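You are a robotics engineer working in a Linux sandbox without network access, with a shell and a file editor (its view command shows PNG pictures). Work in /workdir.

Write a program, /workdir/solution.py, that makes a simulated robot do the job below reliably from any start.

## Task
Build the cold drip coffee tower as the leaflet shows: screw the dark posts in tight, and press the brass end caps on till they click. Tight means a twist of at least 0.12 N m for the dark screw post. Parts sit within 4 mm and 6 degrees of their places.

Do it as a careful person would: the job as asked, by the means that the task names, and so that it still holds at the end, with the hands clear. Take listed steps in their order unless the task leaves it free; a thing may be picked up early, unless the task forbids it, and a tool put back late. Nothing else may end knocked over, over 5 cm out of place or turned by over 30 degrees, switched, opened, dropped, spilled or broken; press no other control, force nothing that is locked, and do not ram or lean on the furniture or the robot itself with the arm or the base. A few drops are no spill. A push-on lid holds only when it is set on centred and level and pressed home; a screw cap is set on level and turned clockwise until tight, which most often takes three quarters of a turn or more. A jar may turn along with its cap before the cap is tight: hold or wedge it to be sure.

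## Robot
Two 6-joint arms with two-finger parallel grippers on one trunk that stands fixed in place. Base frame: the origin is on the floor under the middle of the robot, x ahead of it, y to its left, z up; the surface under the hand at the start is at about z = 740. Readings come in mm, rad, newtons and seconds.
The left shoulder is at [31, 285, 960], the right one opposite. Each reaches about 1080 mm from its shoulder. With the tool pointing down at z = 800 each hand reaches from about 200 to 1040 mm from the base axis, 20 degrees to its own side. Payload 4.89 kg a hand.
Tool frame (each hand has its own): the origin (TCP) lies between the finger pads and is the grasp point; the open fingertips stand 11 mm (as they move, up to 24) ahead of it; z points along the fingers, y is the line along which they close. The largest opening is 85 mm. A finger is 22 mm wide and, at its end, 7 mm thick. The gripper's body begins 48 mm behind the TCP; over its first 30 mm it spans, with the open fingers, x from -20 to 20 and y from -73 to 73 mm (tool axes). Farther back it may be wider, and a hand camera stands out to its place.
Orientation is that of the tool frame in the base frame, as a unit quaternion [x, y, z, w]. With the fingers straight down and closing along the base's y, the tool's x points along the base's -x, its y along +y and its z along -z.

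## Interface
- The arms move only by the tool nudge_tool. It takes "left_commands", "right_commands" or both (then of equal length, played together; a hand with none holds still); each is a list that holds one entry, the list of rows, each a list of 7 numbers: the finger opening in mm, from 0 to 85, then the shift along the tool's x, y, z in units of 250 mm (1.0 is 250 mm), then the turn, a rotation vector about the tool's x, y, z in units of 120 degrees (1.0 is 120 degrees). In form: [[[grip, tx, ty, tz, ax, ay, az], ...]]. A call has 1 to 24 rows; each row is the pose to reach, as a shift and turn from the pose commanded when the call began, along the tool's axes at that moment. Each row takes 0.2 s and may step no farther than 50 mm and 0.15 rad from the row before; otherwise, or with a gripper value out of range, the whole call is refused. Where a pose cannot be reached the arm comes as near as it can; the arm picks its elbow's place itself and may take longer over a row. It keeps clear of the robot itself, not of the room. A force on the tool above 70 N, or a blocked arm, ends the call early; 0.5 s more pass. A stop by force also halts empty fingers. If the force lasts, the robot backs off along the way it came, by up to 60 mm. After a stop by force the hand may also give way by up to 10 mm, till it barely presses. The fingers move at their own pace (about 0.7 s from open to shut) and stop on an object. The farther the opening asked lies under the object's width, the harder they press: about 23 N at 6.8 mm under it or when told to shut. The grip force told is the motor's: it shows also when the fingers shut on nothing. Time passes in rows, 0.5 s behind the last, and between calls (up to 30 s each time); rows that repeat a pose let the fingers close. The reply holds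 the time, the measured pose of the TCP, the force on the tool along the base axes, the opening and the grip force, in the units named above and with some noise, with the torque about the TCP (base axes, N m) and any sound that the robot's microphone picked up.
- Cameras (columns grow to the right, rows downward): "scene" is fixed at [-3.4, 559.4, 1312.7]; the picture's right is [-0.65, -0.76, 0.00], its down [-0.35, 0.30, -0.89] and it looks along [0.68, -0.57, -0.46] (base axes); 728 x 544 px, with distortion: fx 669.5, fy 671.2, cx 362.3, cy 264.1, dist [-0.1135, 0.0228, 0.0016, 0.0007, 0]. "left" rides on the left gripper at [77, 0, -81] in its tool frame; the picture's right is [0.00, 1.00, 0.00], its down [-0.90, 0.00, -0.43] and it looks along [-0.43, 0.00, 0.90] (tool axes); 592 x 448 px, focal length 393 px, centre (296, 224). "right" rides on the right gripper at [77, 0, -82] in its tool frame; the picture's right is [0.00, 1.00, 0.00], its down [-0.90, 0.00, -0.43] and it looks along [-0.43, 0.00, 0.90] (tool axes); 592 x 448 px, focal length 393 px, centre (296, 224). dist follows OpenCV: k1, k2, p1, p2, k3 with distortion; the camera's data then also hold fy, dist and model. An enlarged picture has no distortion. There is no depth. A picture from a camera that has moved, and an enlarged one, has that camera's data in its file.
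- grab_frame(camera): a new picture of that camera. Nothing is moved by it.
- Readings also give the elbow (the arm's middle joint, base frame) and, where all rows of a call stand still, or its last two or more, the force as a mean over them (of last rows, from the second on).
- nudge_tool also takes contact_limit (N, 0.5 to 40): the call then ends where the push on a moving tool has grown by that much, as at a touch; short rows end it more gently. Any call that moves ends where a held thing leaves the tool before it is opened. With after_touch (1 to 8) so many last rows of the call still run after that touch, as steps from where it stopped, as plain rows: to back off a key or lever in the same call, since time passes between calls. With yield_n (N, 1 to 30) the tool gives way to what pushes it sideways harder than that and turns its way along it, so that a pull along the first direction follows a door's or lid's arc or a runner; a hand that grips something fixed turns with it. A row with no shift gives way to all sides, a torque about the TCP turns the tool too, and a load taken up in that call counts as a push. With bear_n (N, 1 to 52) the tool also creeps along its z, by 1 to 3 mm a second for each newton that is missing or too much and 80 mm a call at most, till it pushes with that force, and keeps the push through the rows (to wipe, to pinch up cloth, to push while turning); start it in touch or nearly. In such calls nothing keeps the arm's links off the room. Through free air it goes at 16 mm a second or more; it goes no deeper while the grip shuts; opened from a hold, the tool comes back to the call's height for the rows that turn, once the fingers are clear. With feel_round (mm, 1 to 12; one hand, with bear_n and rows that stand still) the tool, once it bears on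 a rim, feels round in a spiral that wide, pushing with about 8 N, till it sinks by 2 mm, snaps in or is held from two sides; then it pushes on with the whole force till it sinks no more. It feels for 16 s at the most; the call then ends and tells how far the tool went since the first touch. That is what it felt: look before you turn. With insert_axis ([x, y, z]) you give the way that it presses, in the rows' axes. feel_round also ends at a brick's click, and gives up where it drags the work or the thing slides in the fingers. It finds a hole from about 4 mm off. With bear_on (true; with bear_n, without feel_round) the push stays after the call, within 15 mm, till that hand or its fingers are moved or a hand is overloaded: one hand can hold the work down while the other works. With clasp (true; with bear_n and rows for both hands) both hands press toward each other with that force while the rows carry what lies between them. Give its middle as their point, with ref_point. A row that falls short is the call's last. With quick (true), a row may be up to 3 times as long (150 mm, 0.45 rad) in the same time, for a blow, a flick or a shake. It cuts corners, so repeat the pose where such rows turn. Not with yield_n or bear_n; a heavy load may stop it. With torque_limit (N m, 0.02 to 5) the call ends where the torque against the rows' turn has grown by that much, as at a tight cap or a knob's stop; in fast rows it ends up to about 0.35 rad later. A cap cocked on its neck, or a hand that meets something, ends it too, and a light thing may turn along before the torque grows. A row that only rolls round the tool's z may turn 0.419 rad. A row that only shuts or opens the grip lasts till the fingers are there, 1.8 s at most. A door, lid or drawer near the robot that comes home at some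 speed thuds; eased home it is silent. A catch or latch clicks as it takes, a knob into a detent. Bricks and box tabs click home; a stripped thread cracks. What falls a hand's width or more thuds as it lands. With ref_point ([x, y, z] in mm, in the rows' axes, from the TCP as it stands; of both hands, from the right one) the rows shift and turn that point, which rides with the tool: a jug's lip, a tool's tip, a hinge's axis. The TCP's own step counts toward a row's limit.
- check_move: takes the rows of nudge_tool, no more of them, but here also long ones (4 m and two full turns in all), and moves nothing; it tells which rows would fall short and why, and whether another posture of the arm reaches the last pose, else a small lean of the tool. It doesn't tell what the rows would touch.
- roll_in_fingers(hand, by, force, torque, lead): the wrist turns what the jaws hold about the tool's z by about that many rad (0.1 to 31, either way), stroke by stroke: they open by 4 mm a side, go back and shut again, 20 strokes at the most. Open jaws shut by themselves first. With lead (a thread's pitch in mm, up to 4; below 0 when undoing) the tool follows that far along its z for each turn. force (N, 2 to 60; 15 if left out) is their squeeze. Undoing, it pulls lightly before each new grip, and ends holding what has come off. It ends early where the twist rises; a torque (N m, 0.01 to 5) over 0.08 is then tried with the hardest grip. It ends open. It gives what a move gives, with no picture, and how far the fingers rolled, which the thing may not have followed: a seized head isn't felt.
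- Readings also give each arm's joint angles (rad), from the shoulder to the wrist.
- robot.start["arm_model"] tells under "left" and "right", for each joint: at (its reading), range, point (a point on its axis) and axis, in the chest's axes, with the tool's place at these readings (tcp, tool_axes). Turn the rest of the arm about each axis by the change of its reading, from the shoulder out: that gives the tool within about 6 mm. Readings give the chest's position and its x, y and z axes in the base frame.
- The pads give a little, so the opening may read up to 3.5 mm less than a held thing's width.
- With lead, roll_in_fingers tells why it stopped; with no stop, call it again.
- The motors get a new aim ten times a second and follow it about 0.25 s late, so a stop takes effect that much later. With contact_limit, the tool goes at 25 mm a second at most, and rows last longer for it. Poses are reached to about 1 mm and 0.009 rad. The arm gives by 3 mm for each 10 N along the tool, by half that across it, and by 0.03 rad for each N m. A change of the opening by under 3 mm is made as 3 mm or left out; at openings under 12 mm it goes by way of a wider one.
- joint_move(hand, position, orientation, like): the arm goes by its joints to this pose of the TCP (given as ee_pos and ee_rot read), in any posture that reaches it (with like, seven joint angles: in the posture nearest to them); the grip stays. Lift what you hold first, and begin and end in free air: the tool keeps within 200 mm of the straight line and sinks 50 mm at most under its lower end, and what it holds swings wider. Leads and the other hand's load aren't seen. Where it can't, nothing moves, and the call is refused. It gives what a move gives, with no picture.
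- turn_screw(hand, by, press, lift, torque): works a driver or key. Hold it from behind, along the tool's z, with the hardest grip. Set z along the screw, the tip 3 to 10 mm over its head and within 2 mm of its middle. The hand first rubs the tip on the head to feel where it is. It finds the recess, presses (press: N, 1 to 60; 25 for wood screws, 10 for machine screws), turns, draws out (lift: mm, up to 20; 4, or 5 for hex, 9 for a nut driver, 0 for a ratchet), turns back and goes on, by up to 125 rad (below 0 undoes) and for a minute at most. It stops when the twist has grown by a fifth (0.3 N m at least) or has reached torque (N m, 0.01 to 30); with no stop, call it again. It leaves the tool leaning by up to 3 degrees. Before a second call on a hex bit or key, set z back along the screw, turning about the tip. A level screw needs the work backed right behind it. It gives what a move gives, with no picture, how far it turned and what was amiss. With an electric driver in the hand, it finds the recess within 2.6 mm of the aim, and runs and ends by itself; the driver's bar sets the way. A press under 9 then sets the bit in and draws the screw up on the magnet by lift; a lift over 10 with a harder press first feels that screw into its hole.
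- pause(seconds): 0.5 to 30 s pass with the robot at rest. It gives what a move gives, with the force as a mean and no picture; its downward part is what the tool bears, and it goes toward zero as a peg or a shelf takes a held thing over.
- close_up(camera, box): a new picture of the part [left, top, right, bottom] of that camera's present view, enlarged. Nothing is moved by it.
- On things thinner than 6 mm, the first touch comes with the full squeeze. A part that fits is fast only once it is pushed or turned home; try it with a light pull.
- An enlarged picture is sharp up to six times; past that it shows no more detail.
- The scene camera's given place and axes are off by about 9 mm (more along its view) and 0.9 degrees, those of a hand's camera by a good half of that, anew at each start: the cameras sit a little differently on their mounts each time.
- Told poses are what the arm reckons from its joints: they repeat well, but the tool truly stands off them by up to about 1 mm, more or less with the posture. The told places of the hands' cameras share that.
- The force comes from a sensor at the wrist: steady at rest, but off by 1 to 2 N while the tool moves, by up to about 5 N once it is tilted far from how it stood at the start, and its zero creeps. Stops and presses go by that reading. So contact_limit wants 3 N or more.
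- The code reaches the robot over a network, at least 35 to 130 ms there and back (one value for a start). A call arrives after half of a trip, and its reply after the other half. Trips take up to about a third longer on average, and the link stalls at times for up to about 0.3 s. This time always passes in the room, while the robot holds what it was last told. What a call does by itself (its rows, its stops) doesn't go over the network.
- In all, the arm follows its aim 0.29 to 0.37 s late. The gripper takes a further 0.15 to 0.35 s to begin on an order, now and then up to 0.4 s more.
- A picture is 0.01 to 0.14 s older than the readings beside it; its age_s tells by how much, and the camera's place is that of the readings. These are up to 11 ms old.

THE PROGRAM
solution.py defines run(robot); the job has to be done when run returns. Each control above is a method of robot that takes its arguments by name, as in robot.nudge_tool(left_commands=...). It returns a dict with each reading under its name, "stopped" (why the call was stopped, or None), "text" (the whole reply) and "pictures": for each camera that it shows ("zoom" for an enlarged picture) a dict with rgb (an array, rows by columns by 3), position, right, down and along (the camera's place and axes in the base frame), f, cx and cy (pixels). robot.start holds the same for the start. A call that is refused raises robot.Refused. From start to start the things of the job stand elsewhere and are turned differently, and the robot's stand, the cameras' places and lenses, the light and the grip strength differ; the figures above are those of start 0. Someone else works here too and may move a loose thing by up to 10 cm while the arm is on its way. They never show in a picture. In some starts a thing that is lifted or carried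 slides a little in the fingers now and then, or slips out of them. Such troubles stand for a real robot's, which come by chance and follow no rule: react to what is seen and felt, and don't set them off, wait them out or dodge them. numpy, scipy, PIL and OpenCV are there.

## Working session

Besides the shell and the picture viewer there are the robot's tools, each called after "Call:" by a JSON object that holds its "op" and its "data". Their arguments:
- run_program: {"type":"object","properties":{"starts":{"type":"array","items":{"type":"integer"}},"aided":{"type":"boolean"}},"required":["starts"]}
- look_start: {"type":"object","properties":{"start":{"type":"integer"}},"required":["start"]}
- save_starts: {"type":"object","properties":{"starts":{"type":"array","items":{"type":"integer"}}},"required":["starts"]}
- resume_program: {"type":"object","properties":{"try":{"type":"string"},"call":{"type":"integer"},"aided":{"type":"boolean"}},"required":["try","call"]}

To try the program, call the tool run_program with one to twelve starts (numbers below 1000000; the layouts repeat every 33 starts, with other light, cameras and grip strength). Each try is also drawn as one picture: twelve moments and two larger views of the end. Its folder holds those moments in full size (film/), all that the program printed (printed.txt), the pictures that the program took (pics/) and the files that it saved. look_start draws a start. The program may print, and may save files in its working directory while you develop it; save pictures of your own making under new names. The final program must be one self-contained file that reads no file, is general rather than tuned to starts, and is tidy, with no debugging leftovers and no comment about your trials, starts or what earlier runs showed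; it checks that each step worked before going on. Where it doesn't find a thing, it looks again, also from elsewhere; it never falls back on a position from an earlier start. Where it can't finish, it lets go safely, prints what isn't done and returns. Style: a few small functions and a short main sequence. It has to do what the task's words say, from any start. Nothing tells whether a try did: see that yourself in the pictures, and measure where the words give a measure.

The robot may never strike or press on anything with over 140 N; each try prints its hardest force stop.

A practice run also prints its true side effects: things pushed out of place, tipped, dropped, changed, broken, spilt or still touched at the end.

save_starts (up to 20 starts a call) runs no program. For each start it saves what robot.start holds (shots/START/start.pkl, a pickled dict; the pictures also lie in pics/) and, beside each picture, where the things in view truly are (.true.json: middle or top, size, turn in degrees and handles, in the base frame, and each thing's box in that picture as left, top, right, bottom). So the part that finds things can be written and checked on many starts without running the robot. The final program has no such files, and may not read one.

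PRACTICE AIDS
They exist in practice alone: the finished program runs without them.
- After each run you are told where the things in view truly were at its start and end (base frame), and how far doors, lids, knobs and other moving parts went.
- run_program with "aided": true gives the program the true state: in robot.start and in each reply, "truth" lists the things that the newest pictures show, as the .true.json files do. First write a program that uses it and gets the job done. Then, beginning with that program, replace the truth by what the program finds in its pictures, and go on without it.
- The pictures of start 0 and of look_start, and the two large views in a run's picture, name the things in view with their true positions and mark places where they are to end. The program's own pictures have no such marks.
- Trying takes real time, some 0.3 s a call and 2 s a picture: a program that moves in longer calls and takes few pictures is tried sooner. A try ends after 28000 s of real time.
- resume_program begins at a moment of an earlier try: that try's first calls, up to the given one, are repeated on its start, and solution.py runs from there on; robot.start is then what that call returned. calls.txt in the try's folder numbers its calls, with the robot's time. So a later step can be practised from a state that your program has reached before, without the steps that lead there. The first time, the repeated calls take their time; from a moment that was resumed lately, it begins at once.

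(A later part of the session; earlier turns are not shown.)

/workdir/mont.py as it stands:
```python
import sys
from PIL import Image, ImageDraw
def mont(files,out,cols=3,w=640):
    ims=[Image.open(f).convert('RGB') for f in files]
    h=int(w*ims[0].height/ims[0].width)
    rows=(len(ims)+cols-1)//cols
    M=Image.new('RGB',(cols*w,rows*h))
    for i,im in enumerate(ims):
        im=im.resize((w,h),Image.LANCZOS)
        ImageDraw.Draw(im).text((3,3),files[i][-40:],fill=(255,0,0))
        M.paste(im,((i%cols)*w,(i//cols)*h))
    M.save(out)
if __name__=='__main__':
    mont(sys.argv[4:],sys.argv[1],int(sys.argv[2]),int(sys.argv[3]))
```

View /tmp/a.png

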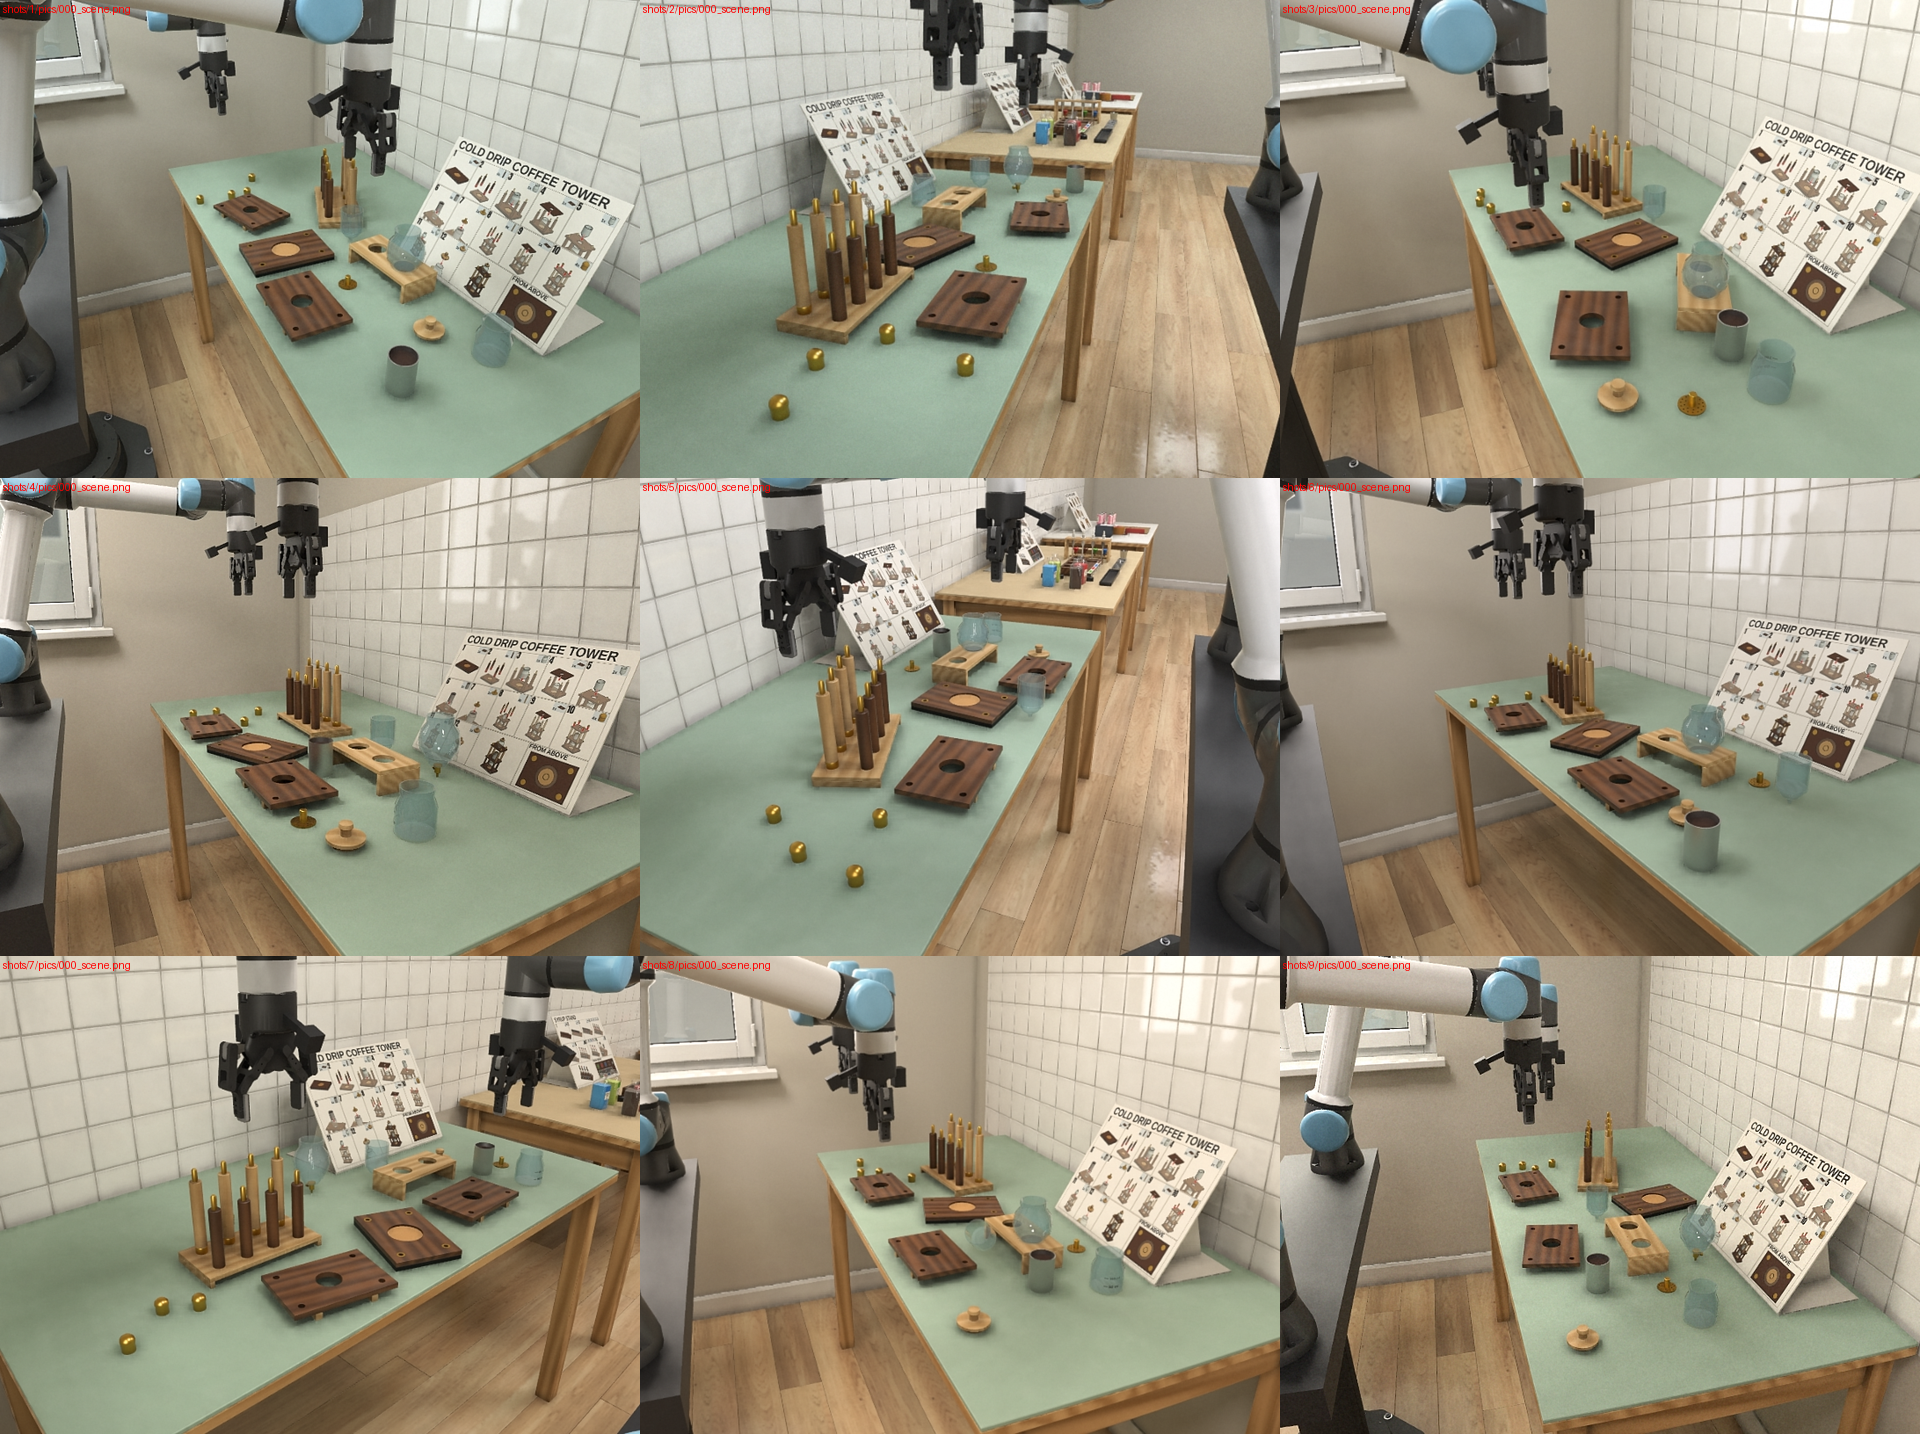

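View /tmp/b.png

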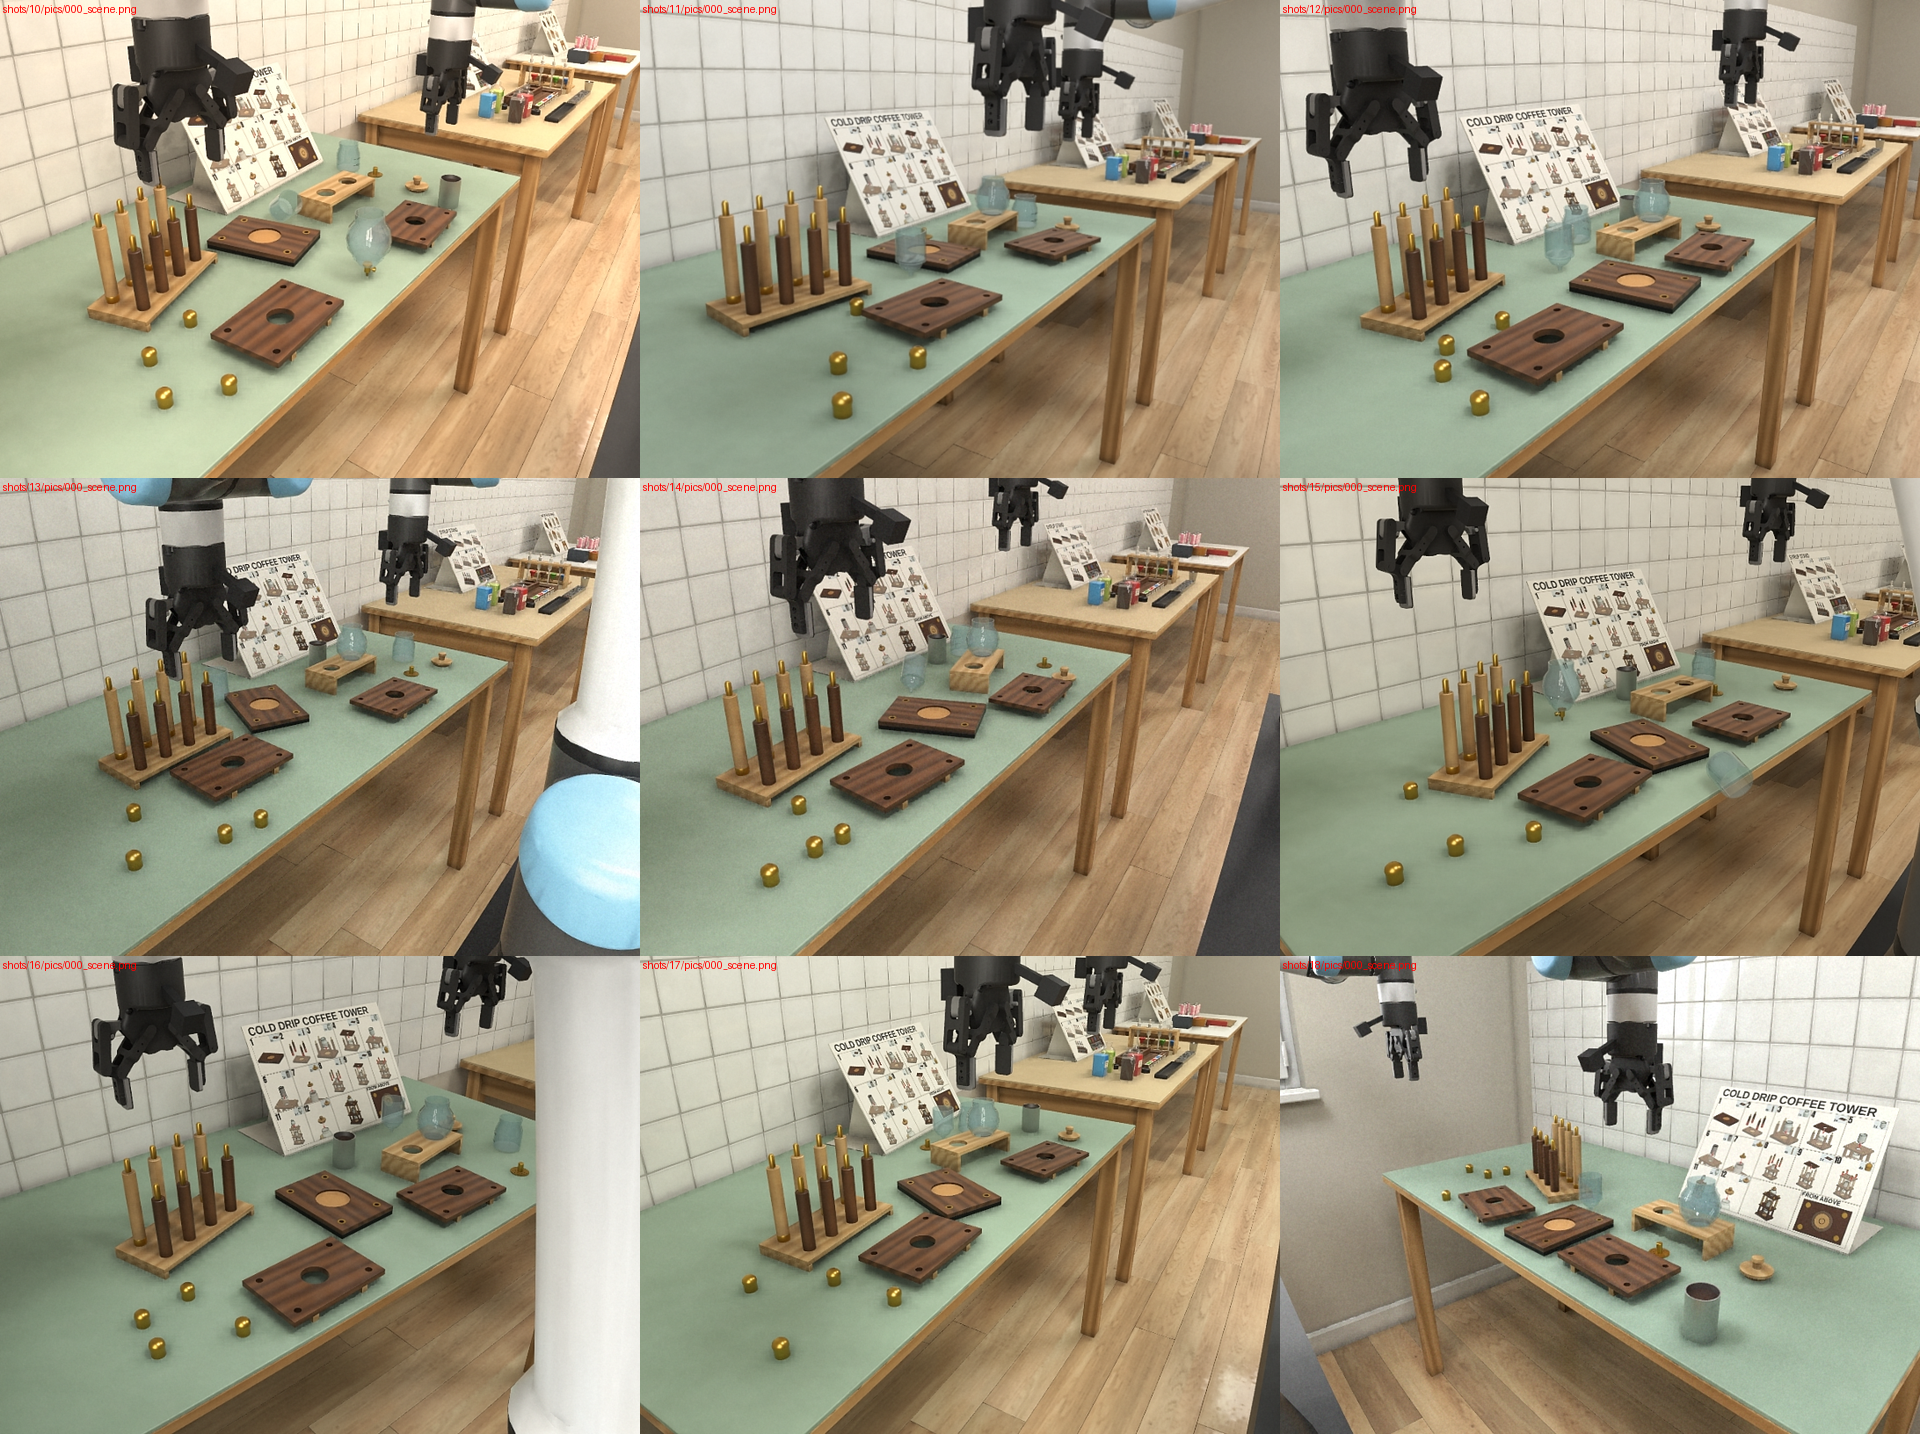

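Call:
{"op": "save_starts", "data": {"starts": [20,21,22,23,24,25,26,27,28,29,30,31,32,33,41,48,66,43,47]}}

```text
shots/20: start.pkl, pics/000_scene.true.json, pics/000_right.true.json, pics/000_left.true.json
shots/21: start.pkl, pics/000_scene.true.json, pics/000_right.true.json, pics/000_left.true.json
shots/22: start.pkl, pics/000_scene.true.json, pics/000_right.true.json, pics/000_left.true.json
shots/23: start.pkl, pics/000_scene.true.json, pics/000_right.true.json, pics/000_left.true.json
shots/24: start.pkl, pics/000_scene.true.json, pics/000_right.true.json, pics/000_left.true.json
shots/25: start.pkl, pics/000_scene.true.json, pics/000_right.true.json, pics/000_left.true.json
shots/26: start.pkl, pics/000_scene.true.json, pics/000_right.true.json, pics/000_left.true.json
shots/27: start.pkl, pics/000_scene.true.json, pics/000_right.true.json, pics/000_left.true.json
shots/28: start.pkl, pics/000_scene.true.json, pics/000_right.true.json, pics/000_left.true.json
shots/29: start.pkl, pics/000_scene.true.json, pics/000_right.true.json, pics/000_left.true.json
shots/30: start.pkl, pics/000_scene.true.json, pics/000_right.true.json, pics/000_left.true.json
shots/31: start.pkl, pics/000_scene.true.json, pics/000_right.true.json, pics/000_left.true.json
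shots/32: start.pkl, pics/000_scene.true.json, pics/000_right.true.json, pics/000_left.true.json
shots/33: start.pkl, pics/000_scene.true.json, pics/000_right.true.json, pics/000_left.true.json
shots/41: start.pkl, pics/000_scene.true.json, pics/000_right.true.json, pics/000_left.true.json
shots/48: start.pkl, pics/000_scene.true.json, pics/000_right.true.json, pics/000_left.true.json
shots/66: start.pkl, pics/000_scene.true.json, pics/000_right.true.json, pics/000_left.true.json
shots/43: start.pkl, pics/000_scene.true.json, pics/000_right.true.json, pics/000_left.true.json
shots/47: start.pkl, pics/000_scene.true.json, pics/000_right.true.json, pics/000_left.true.json
```

```bash
cd /workdir; cat > truth.py <<'E'
import pickle,json,glob
def truth(i):
    T={}
    for f in glob.glob(f'shots/{i}/pics/*.true.json'):
        for t in json.load(open(f))['things']:
            T[(t['name'],tuple(t['centre']))]=t
    return [T[k] for k in sorted(T)]
E
python3 - <<'E'
from truth import *
for i in list(range(34))+[66,41,43,47,48]:
    T=truth(i)
    def g(n):
        return ' '.join('(%d,%d,%d y%d%s)'%(*t['centre'],t['yaw'],' T%d'%t['tilt'] if t['tilt'] else '') for t in T if n in t['name'])
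    pp=[t for t in T if 'pale' in t['name']]
    import numpy as np
    c=np.mean([t['centre'] for t in pp],0) if pp else None
    print(i,'B',g('base'),'P',g('plate'),'F',g('funnel'),'G',g('water'),'\n    C',g('carafe'),'K',g('basket'),'S',g('screen'),'L',g('lid'),'R',c[:2].round(),pp[0]['yaw'],len(pp),'cap',g('cap'))
E
python3 mont.py /tmp/a.png 3 640 $(for i in 19 20 21 22 23 24 25 26 27; do echo shots/$i/pics/000_scene.png; done)
python3 mont.py /tmp/b.png 3 640 $(for i in 28 29 30 31 32 33 66 41 48; do echo shots/$i/pics/000_scene.png; done)
```

```text
0 B (782,-123,750 y1) P (566,25,759 y-86) (586,-366,759 y-92) F (700,-315,770 y-144 T53) G (776,-438,811 y-92) 
    C (884,-474,778 y-44) K (879,-312,775 y-7) S (725,-562,751 y158) L (633,-521,757 y156) R [810. 124.] -96.0 4 cap (706,279,752 y-84)
1 B (625,-178,750 y178) P (574,-384,759 y-90) (619,50,759 y-73) F (799,-180,783 y-1) G (803,-397,811 y-84) 
    C (816,-649,778 y81) K (631,-638,775 y176) S (698,-345,751 y76) L (756,-550,757 y180) R [880. -16.] -113.0 4 cap (656,194,752 y-73)
2 B (767,-46,750 y-109) P (577,-286,759 y-79) (581,163,759 y-87) F (800,-533,783 y65) G (690,-527,803 y137) 
    C (888,-341,778 y-113) K (545,-589,775 y-108) S (617,-5,751 y-4) L (572,-467,757 y176) R [807. 199.] -89.0 4 cap (542,321,752 y-69)
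3 B (829,-83,750 y-164) P (638,57,759 y-88) (647,-342,759 y-113) F (943,12,783 y-169) G (846,-368,811 y-119) 
    C (835,-576,778 y154) K (829,-479,775 y80) S (715,-558,751 y-63) L (621,-509,757 y-69) R [906. 194.] -81.0 4 cap (571,268,752 y-100)
4 B (569,-48,750 y116) P (522,182,759 y-92) (540,-270,759 y-90) F (816,-182,783 y14) G (836,-344,803 y164) 
    C (650,-509,778 y-135) K (641,-222,775 y179) S (517,-400,751 y12) L (542,-489,757 y146) R [814. 104.] -91.0 4 cap (624,200,752 y-126)
5 B (620,-24,750 y-6) P (515,-223,759 y-93) (538,238,759 y-87) F (477,-32,783 y59) G (690,-259,811 y-94) 
    C (718,-479,778 y-7) K (800,-307,775 y52) S (830,-187,751 y-44) L (551,-381,757 y-136) R [756. 228.] -70.0 4 cap (588,391,752 y-58)
6 B (733,43,750 y26) P (624,274,759 y-99) (631,-199,759 y-92) F (849,-404,783 y166) G (809,-219,811 y-85) 
    C (955,-102,778 y-92) K (595,-445,775 y-160) S (867,-322,751 y-151) L (658,-348,757 y-35) R [828. 281.] -102.0 4 cap (623,430,752 y-73)
7 B (658,-96,750 y-22) P (631,123,759 y-103) (668,-324,759 y-89) F (913,-288,783 y-2) G (947,-115,803 y95) 
    C (653,-538,778 y-102) K (760,-506,775 y-12) S (755,-584,751 y-75) L (876,-485,757 y-170) R [846. 143.] -92.0 4 cap (730,305,752 y-98)
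8 B (788,20,750 y-16) P (628,-199,759 y-88) (635,229,759 y-87) F (751,-184,770 y101 T53) G (825,-267,811 y-90) 
    C (905,-424,778 y-19) K (787,-378,775 y98) S (943,-258,751 y-57) L (616,-452,757 y171) R [890. 256.] -84.0 4 cap (616,387,752 y-114)
9 B (907,61,750 y13) P (590,230,759 y-83) (592,-125,759 y-102) F (736,15,783 y-78) G (897,-242,803 y84) 
    C (815,-451,778 y67) K (654,-298,775 y-13) S (794,-331,751 y147) L (582,-465,757 y-162) R [842. 285.] -105.0 4 cap (602,408,752 y-89)
10 B (836,-77,750 y13) P (618,-311,759 y-85) (632,124,759 y-87) F (875,-186,770 y99 T52) G (604,-93,803 y-74) 
    C (937,-546,778 y-95) K (612,-476,775 y-104) S (853,-549,751 y-75) L (718,-523,757 y-120) R [909. 170.] -73.0 4 cap (600,274,752 y-66)
11 B (884,10,750 y-177) P (689,-188,759 y-100) (696,243,759 y-96) F (839,113,783 y139) G (867,-237,811 y-84) 
    C (837,-348,778 y-96) K (955,-424,775 y-67) S (976,-118,751 y14) L (730,-366,757 y-48) R [939. 328.] -99.0 4 cap (695,451,752 y-58)
12 B (655,-73,750 y-174) P (619,-297,759 y-84) (637,180,759 y-90) F (824,-72,783 y135) G (775,-325,811 y-92) 
    C (911,-236,778 y-14) K (876,-397,775 y-141) S (889,-319,751 y-17) L (708,-471,757 y40) R [915. 174.] -76.0 4 cap (610,334,752 y-56)
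13 B (796,-3,750 y154) P (590,-219,759 y-92) (662,223,759 y-92) F (906,39,783 y6) G (773,-306,811 y-89) 
    C (726,-500,778 y70) K (876,-298,775 y30) S (651,-412,751 y-105) L (622,-533,757 y90) R [842. 252.] -89.0 4 cap (521,301,752 y-88)
14 B (739,-168,750 y-160) P (622,-378,759 y-87) (650,58,759 y-96) F (882,-292,770 y27 T53) G (802,-469,811 y-73) 
    C (925,-572,778 y63) K (941,-477,775 y108) S (692,-602,751 y-58) L (607,-526,757 y98) R [866. 118.] -86.0 4 cap (631,266,752 y-79)
15 B (666,5,750 y-13) P (593,-214,759 y-90) (620,215,759 y-83) F (482,38,767 y-123 T93) G (895,3,803 y156) 
    C (851,-468,778 y62) K (896,-207,775 y63) S (759,-378,751 y-61) L (653,-539,757 y139) R [846. 256.] -65.0 4 cap (586,356,752 y-96)
16 B (725,-82,750 y-179) P (561,100,759 y-89) (594,-277,759 y-91) F (900,-430,783 y159) G (749,-403,811 y-81) 
    C (665,-573,778 y126) K (841,-217,775 y99) S (574,-488,751 y55) L (821,-559,757 y118) R [845. 186.] -72.0 4 cap (548,242,752 y40)
17 B (776,13,750 y-22) P (676,-253,759 y-101) (690,220,759 y-90) F (984,-282,783 y-178) G (846,-251,811 y-101) 
    C (964,-383,778 y-31) K (819,-471,775 y117) S (981,-206,751 y73) L (700,-459,757 y129) R [906. 253.] -87.0 4 cap (645,354,752 y-65)
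18 B (665,-84,750 y3) P (633,122,759 y-100) (637,-285,759 y-92) F (794,-35,783 y77) G (825,-317,811 y-90) 
    C (931,-253,778 y76) K (595,-493,775 y173) S (742,-290,751 y-103) L (803,-460,757 y66) R [868. 144.] -110.0 4 cap (745,353,752 y-93)
19 B (837,-52,750 y6) P (682,141,759 y-87) (721,-270,759 y-78) F (667,-84,783 y161) G (985,-322,803 y-177) 
    C (864,-428,778 y-84) K (711,-438,775 y-161) S (901,-517,751 y14) L (586,-475,757 y-107) R [886. 202.] -81.0 4 cap (723,315,752 y27)
20 B (689,-21,750 y162) P (624,-262,759 y-82) (698,190,759 y-84) F (679,-23,799 y-50) G (881,42,803 y42) 
    C (930,-315,778 y169) K (859,-412,775 y89) S (697,-489,751 y26) L (844,-524,757 y-143) R [948. 275.] -61.0 4 cap (693,407,752 y-93)
21 B (893,-40,750 y-4) P (707,166,759 y-76) (708,-264,759 y-76) F (718,-67,783 y-3) G (879,-284,811 y-98) 
    C (866,-478,778 y-120) K (998,-218,775 y81) S (1004,-373,751 y168) L (690,-489,757 y-68) R [900. 180.] -89.0 4 cap (632,377,752 y-84)
22 B (883,-9,750 y-90) P (627,-247,759 y-86) (652,223,759 y-92) F (929,-309,783 y152) G (670,26,803 y65) 
    C (652,-415,778 y166) K (925,-163,775 y119) S (573,-415,751 y4) L (672,-561,757 y-20) R [849. 236.] -88.0 4 cap (744,387,752 y-60)
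23 B (560,-54,750 y-89) P (545,169,759 y-88) (586,-264,759 y-85) F (797,-103,783 y22) G (809,-468,803 y156) 
    C (674,-551,778 y-145) K (578,-423,775 y169) S (557,-578,751 y-55) L (484,-420,757 y177) R [787. 104.] -127.0 4 cap (497,352,752 y-112)
24 B (899,48,750 y178) P (631,-255,759 y-83) (689,221,759 y-95) F (630,-5,783 y14) G (784,-309,811 y-113) 
    C (843,-490,778 y2) K (856,-121,775 y-101) S (691,-88,751 y7) L (725,-474,757 y-106) R [867. 251.] -89.0 4 cap (622,387,752 y-116)
25 B (753,-171,750 y-163) P (594,64,759 y-94) (595,-415,759 y-96) F (588,-175,783 y37) G (793,-462,811 y-82) 
    C (858,-650,778 y25) K (896,-436,775 y1) S (545,-562,751 y-89) L (662,-644,757 y48) R [852.  67.] -80.0 4 cap (583,249,752 y-76)
26 B (616,-143,750 y-178) P (526,-323,759 y-92) (594,74,759 y-115) F (498,-483,783 y24) G (833,-285,803 y-92) 
    C (817,-505,778 y158) K (818,-403,775 y-180) S (618,-455,751 y-95) L (611,-582,757 y-49) R [855. 166.] -79.0 4 cap (512,265,752 y-104)
27 B (668,-98,750 y105) P (640,120,759 y-90) (663,-379,759 y-98) F (877,-129,783 y137) G (821,-340,811 y-94) 
    C (835,-594,778 y4) K (934,-326,775 y114) S (903,-467,751 y107) L (797,-486,757 y-139) R [916. 110.] -59.0 4 cap (566,272,752 y-82)
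28 B (708,24,750 y175) P (621,-187,759 y-97) (624,232,759 y-85) F (929,-36,783 y-89) G (855,-400,803 y-162) 
    C (736,-462,778 y-114) K (617,-542,775 y-86) S (736,-262,751 y-165) L (579,-350,757 y-150) R [865. 292.] -101.0 4 cap (629,383,752 y-88)
29 B (677,19,750 y-169) P (625,-210,759 y-88) (664,211,759 y-90) F (848,49,783 y-105) G (774,-270,811 y-104) 
    C (883,-67,778 y-172) K (901,-373,775 y-120) S (759,-387,751 y-117) L (647,-384,757 y-98) R [910. 268.] -76.0 4 cap (674,365,752 y-116)
30 B (691,-168,750 y178) P (647,-387,759 y-65) (650,37,759 y-91) F (924,-511,783 y81) G (948,-208,803 y-171) 
    C (890,-624,778 y-161) K (707,-568,775 y-32) S (925,-361,751 y0) L (642,-705,757 y10) R [864. 124.] -96.0 4 cap (578,203,752 y-71)
31 B (877,-123,750 y164) P (670,-311,759 y-96) (711,113,759 y-81) F (865,-133,799 y3) G (854,-397,811 y-87) 
    C (913,-518,778 y64) K (720,-469,775 y143) S (948,-335,751 y-49) L (662,-631,757 y-130) R [950. 157.] -110.0 4 cap (656,261,752 y-108)
32 B (771,-110,750 y7) P (629,-356,759 y-101) (629,125,759 y-94) F (920,-249,783 y-41) G (812,-363,811 y-76) 
    C (782,-649,778 y-120) K (917,-342,775 y-153) S (711,-549,751 y-154) L (911,-505,757 y-94) R [888. 142.] -107.0 4 cap (732,269,752 y-64)
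33 B (782,-123,750 y1) P (566,25,759 y-86) (586,-366,759 y-92) F (700,-314,770 y-144 T53) G (776,-438,811 y-92) 
    C (885,-473,778 y-44) K (879,-312,775 y-7) S (725,-562,751 y158) L (633,-520,757 y156) R [810. 124.] -96.0 4 cap (706,279,752 y-84)
66 B (782,-123,750 y1) P (566,25,759 y-86) (586,-366,759 y-92) F (700,-315,770 y-144 T53) G (776,-438,811 y-92) 
    C (884,-474,778 y-44) K (879,-312,775 y-7) S (725,-562,751 y158) L (633,-521,757 y156) R [810. 124.] -96.0 4 cap (706,279,752 y-84)
41 B (788,20,750 y-16) P (628,-199,759 y-88) (635,229,759 y-87) F (751,-184,770 y101 T53) G (825,-267,811 y-90) 
    C (905,-424,778 y-19) K (787,-378,775 y98) S (943,-258,751 y-57) L (616,-452,757 y171) R [890. 256.] -84.0 4 cap (616,387,752 y-114)
43 B (836,-77,750 y13) P (618,-311,759 y-85) (632,124,759 y-87) F (875,-186,770 y99 T52) G (604,-93,803 y-74) 
    C (937,-546,778 y-95) K (612,-476,775 y-104) S (853,-549,751 y-75) L (718,-523,757 y-120) R [909. 170.] -73.0 4 cap (600,274,752 y-66)
47 B (739,-168,750 y-160) P (622,-378,759 y-87) (650,58,759 y-96) F (882,-292,770 y27 T53) G (802,-469,811 y-73) 
    C (925,-572,778 y63) K (941,-477,775 y108) S (692,-602,751 y-58) L (607,-526,757 y98) R [866. 118.] -86.0 4 cap (631,266,752 y-79)
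48 B (666,5,750 y-13) P (593,-214,759 y-90) (620,215,759 y-83) F (482,38,767 y-123 T93) G (895,3,803 y156) 
    C (851,-468,778 y62) K (896,-207,775 y63) S (759,-378,751 y-61) L (653,-539,757 y139) R [846. 256.] -65.0 4 cap (586,356,752 y-96)
```

View /tmp/a.png

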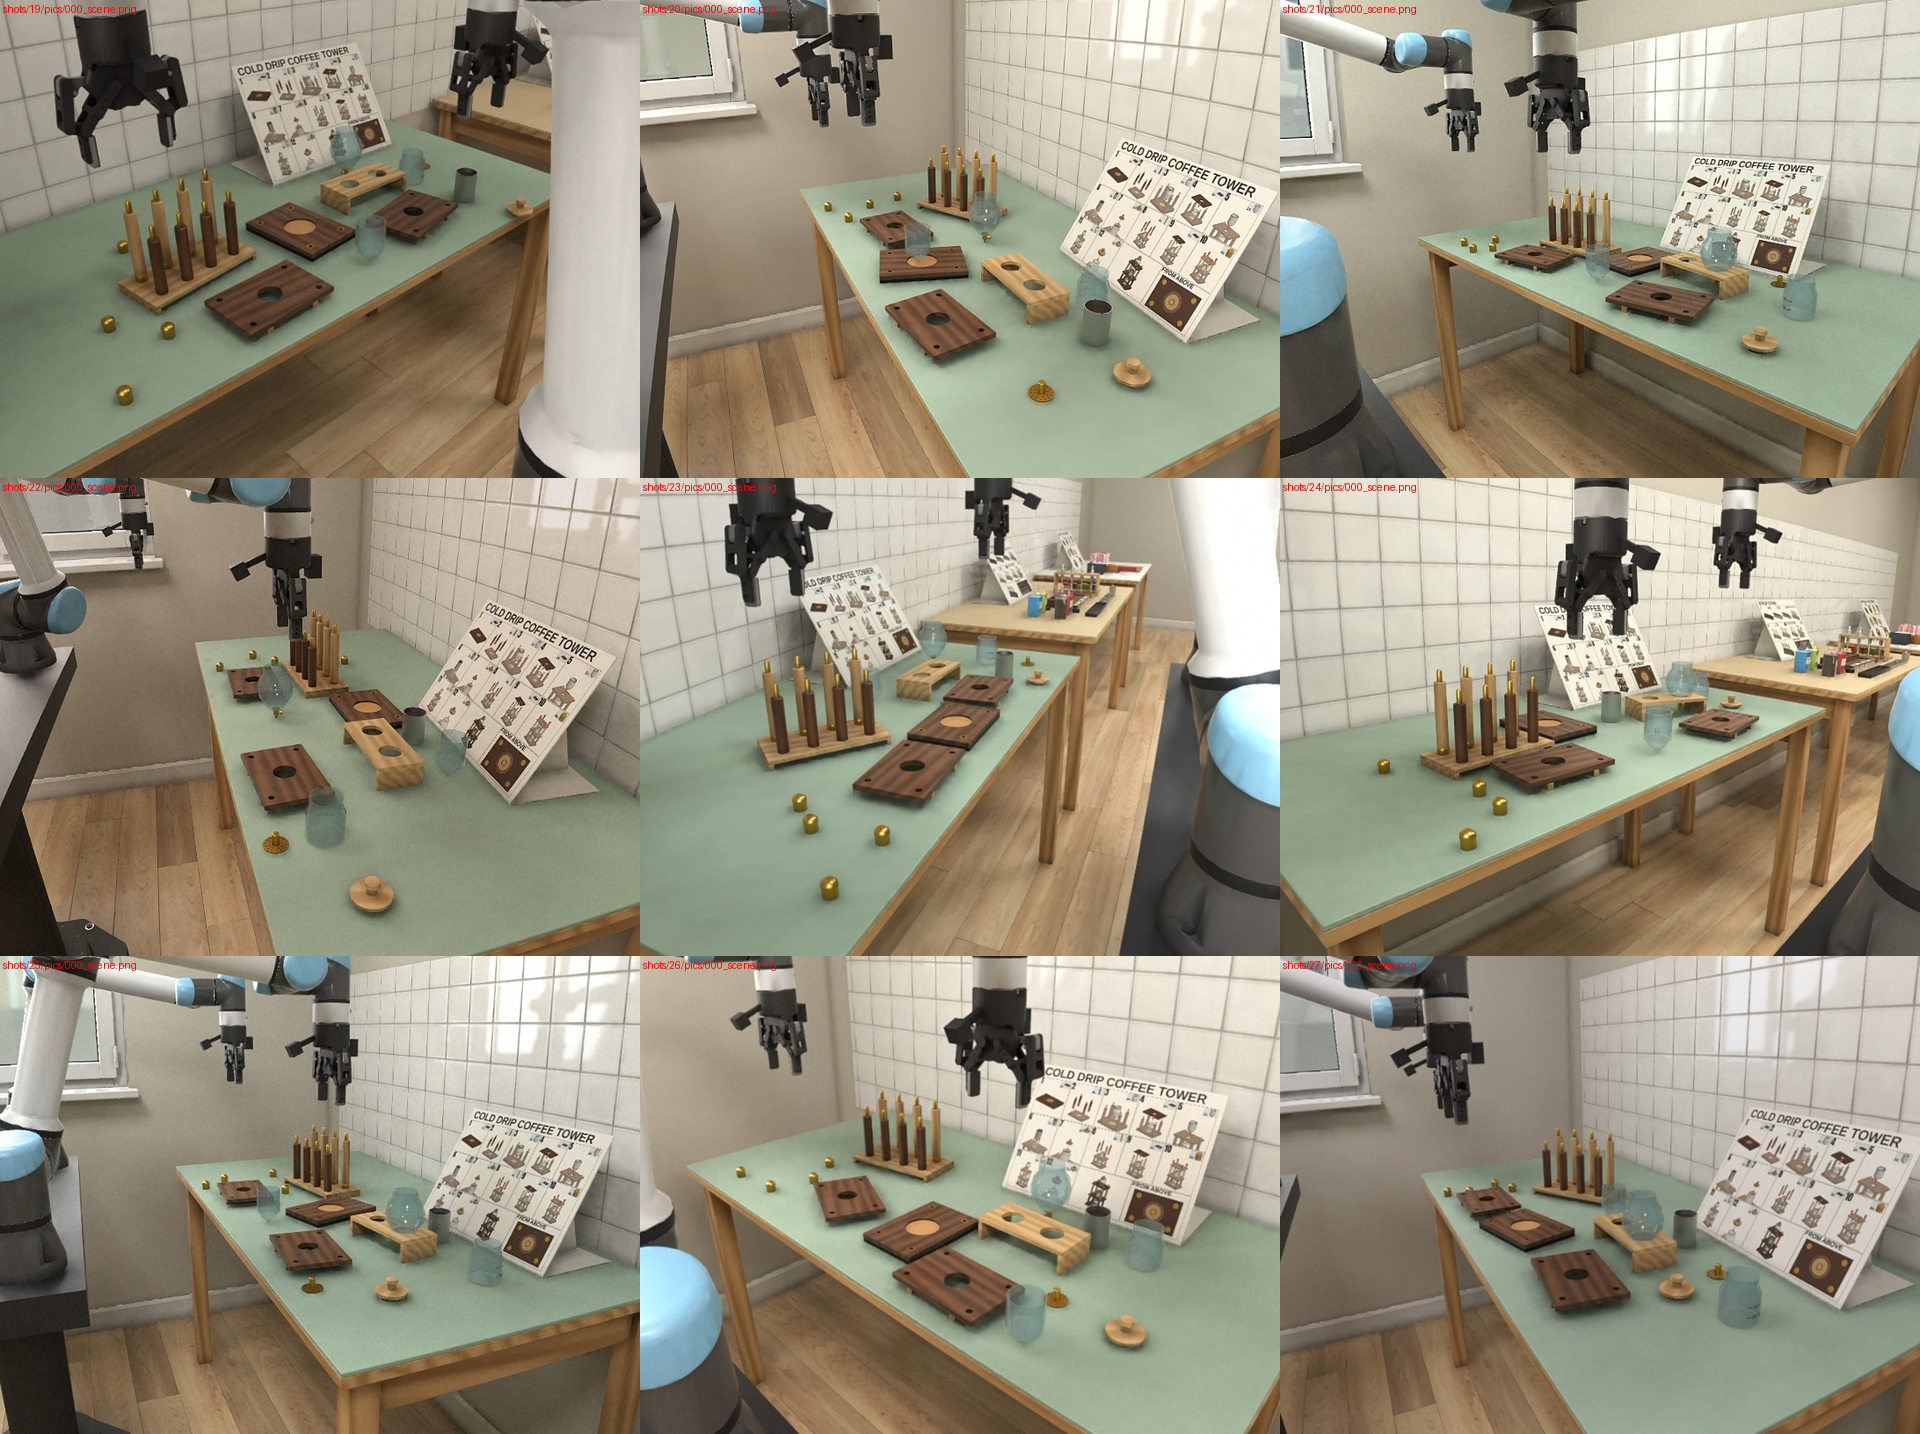

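View /tmp/b.png

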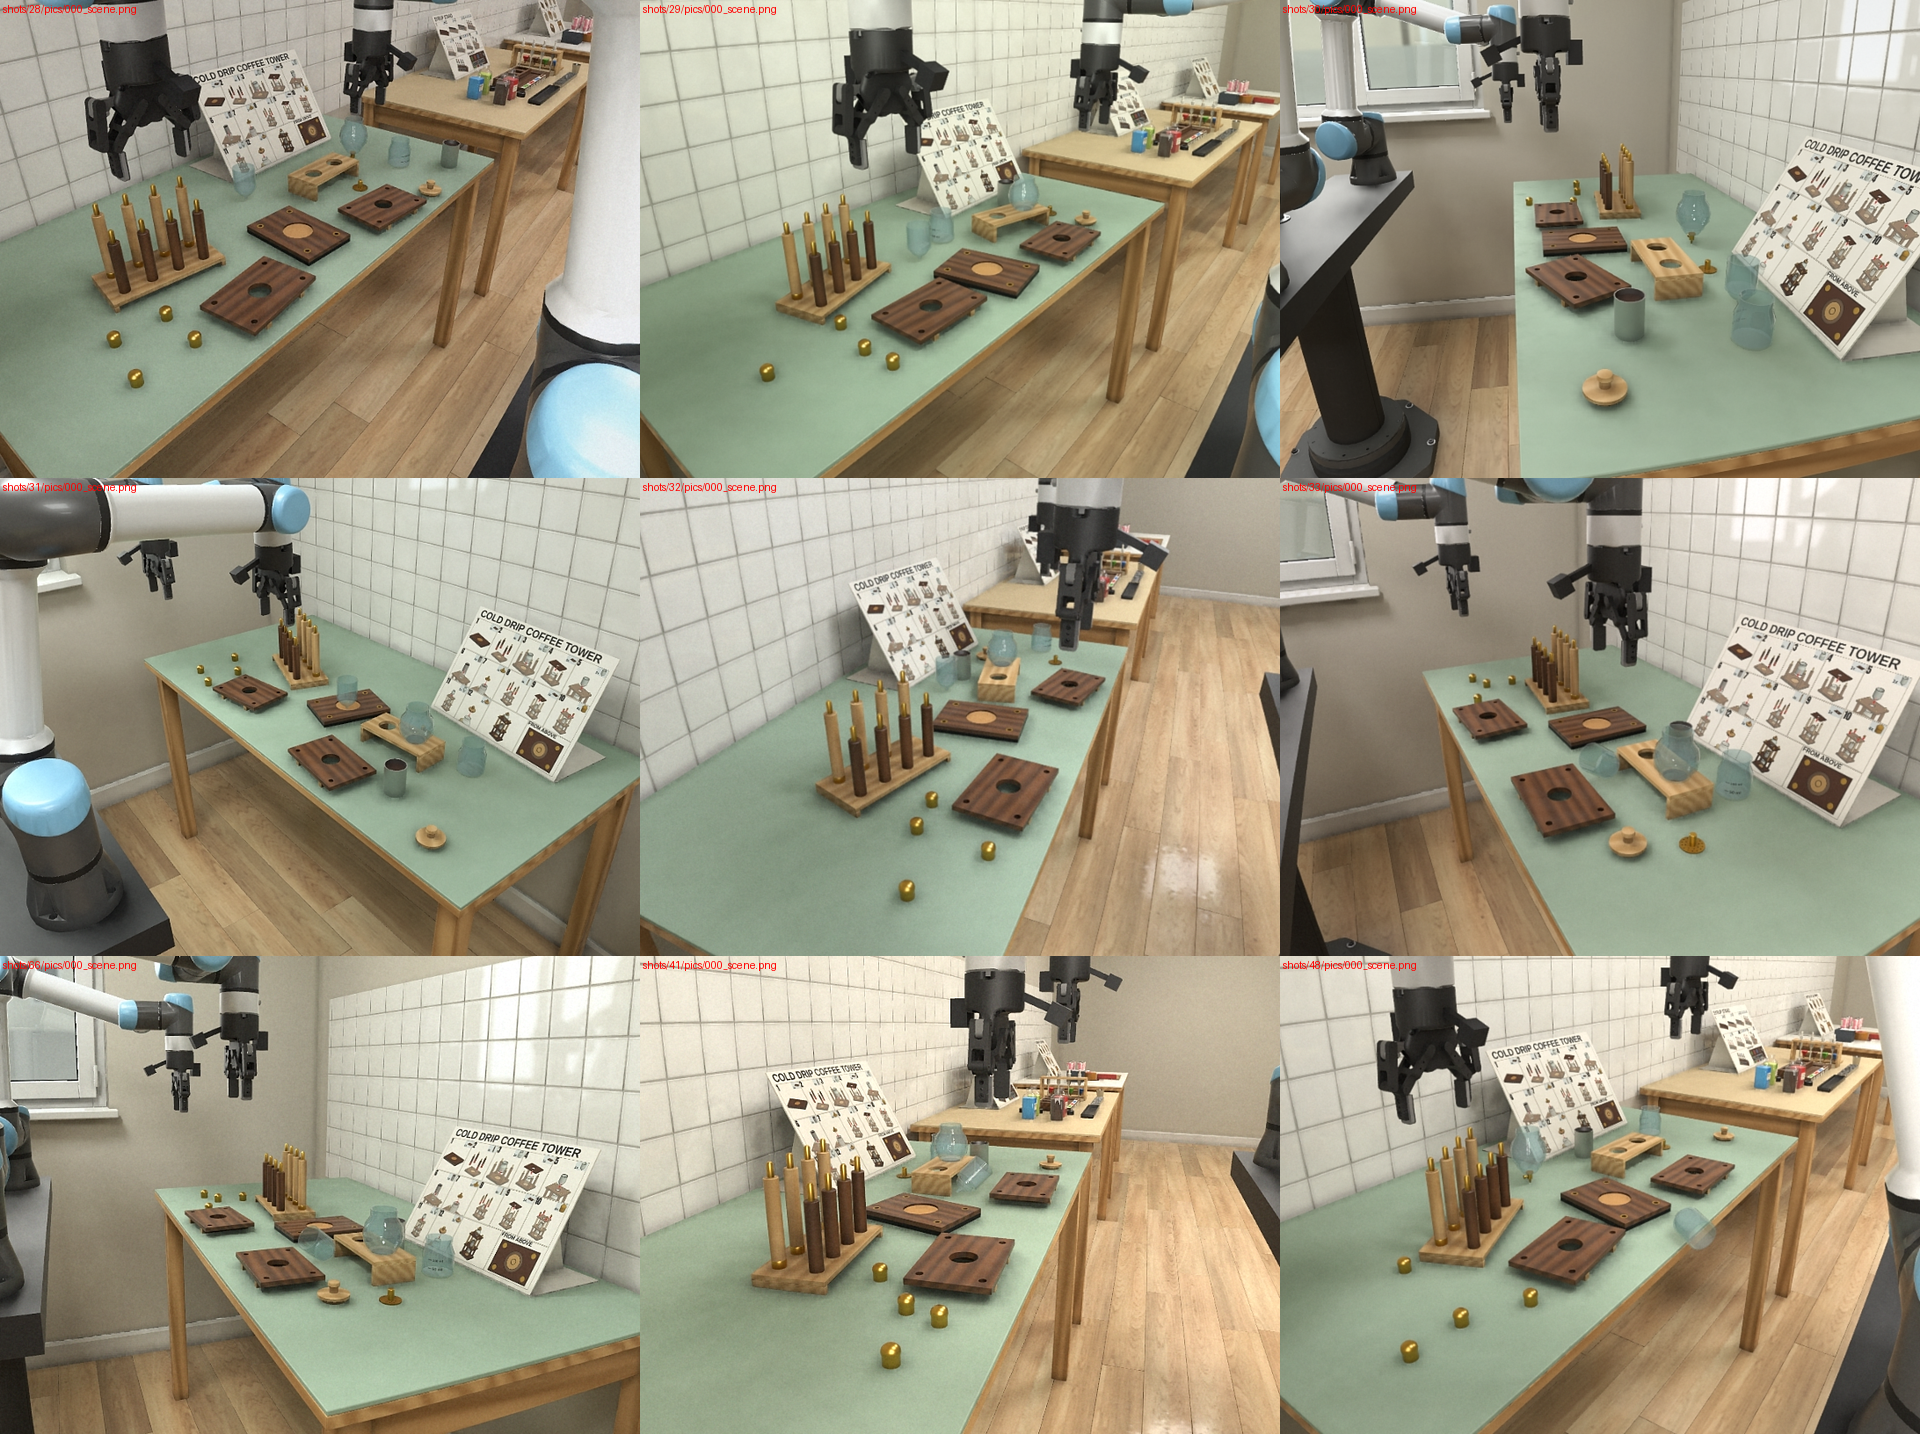

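```bash
cd /workdir; mkdir -p dev; cat > dev/lib0.py <<'E'
import numpy as np, time, os
from scipy.spatial.transform import Rotation as Rot
def Rz(a): return Rot.from_euler('z',a).as_matrix()
def Ry(a): return Rot.from_euler('y',a).as_matrix()
DOWN=np.diag([-1.,1,-1])
def ori(yaw=0,tilt=0): return Rz(np.radians(yaw))@Ry(-np.radians(tilt))@DOWN
class Hand:
    def __init__(s,robot,side):
        s.r=robot; s.side=side; s.grip=85; s.take(robot.start); s.cp,s.cR=s.p.copy(),s.R.copy()
    def take(s,r):
        s.last=r
        if s.side+'_ee_pos' in r:
            s.p=np.array(r[s.side+'_ee_pos'],float); s.R=Rot.from_quat(r[s.side+'_ee_rot']).as_matrix()
    def go(s,p=None,R=None,grip=None,step=45,hold=0,**kw):
        p=s.cp if p is None else np.array(p,float); R=s.cR if R is None else R
        if grip is not None: s.grip=grip
        while True:
            d=s.cR.T@(p-s.cp); w=Rot.from_matrix(s.cR.T@R).as_rotvec()
            n=max(1,int(np.ceil(max(np.linalg.norm(d)/step,np.linalg.norm(w)/0.14))))
            m=min(n,24-hold)
            rows=[[s.grip,*(d*k/n/250),*(w*k/n/np.radians(120))] for k in range(1,m+1)]
            rows+=[rows[-1]]*hold
            t=time.time()
            r=s.r.nudge_tool(**{s.side+'_commands':[[list(map(float,x)) for x in rows]]},**kw)
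            s.take(r)
            s.cp=s.cp+s.cR@d*m/n; s.cR=s.cR@Rot.from_rotvec(w*m/n).as_matrix()
            print(s.side,'go',len(rows),'rows %.1fs'%(time.time()-t),'t',r['t'],'err',(s.p-s.cp).round(1),np.degrees(Rot.from_matrix(s.R@s.cR.T).as_rotvec()).round(2),'F',r[s.side+'_ft_force'],'w',r[s.side+'_gripper_width'],r[s.side+'_grip_force'],r['stopped'])
            if r['stopped']: s.cp,s.cR=s.p.copy(),s.R.copy(); return r
            if m==n: return r
    def look(s,target,dist,yaw=0,tilt=0):
        R=ori(yaw,tilt); cam=np.array(target)-dist*(R@np.array([-.43,0,.903]))
        return s.go(cam-R@np.array([77,0,-81.]),R)
E
cat > solution.py <<'E'
import sys,os; sys.path.insert(0,'/workdir/dev')
print(os.getcwd())
exec(open('/workdir/dev/lib0.py').read())
def run(robot):
    L,R=Hand(robot,'left'),Hand(robot,'right')
    r=L.go([500,400,1100],ori()); print(r['text']); print(r.keys(), r['pictures'].keys())
    R.go([700,-325,1100],ori(0,30))
    t=time.time(); r=robot.grab_frame(camera='right'); print(time.time()-t, r['text'], r.keys())
    t=time.time(); r=robot.close_up(camera='right',box=[150,110,450,340]); print(time.time()-t, r['text'])
    R.look([1050,-330,850],330,0,30)
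    r=robot.grab_frame(camera='right')
    for b in ([100,60,300,210],[300,60,500,210],[100,200,300,350],[300,200,500,350]): robot.close_up(camera='right',box=b)
E
```

```text
(no output)
```

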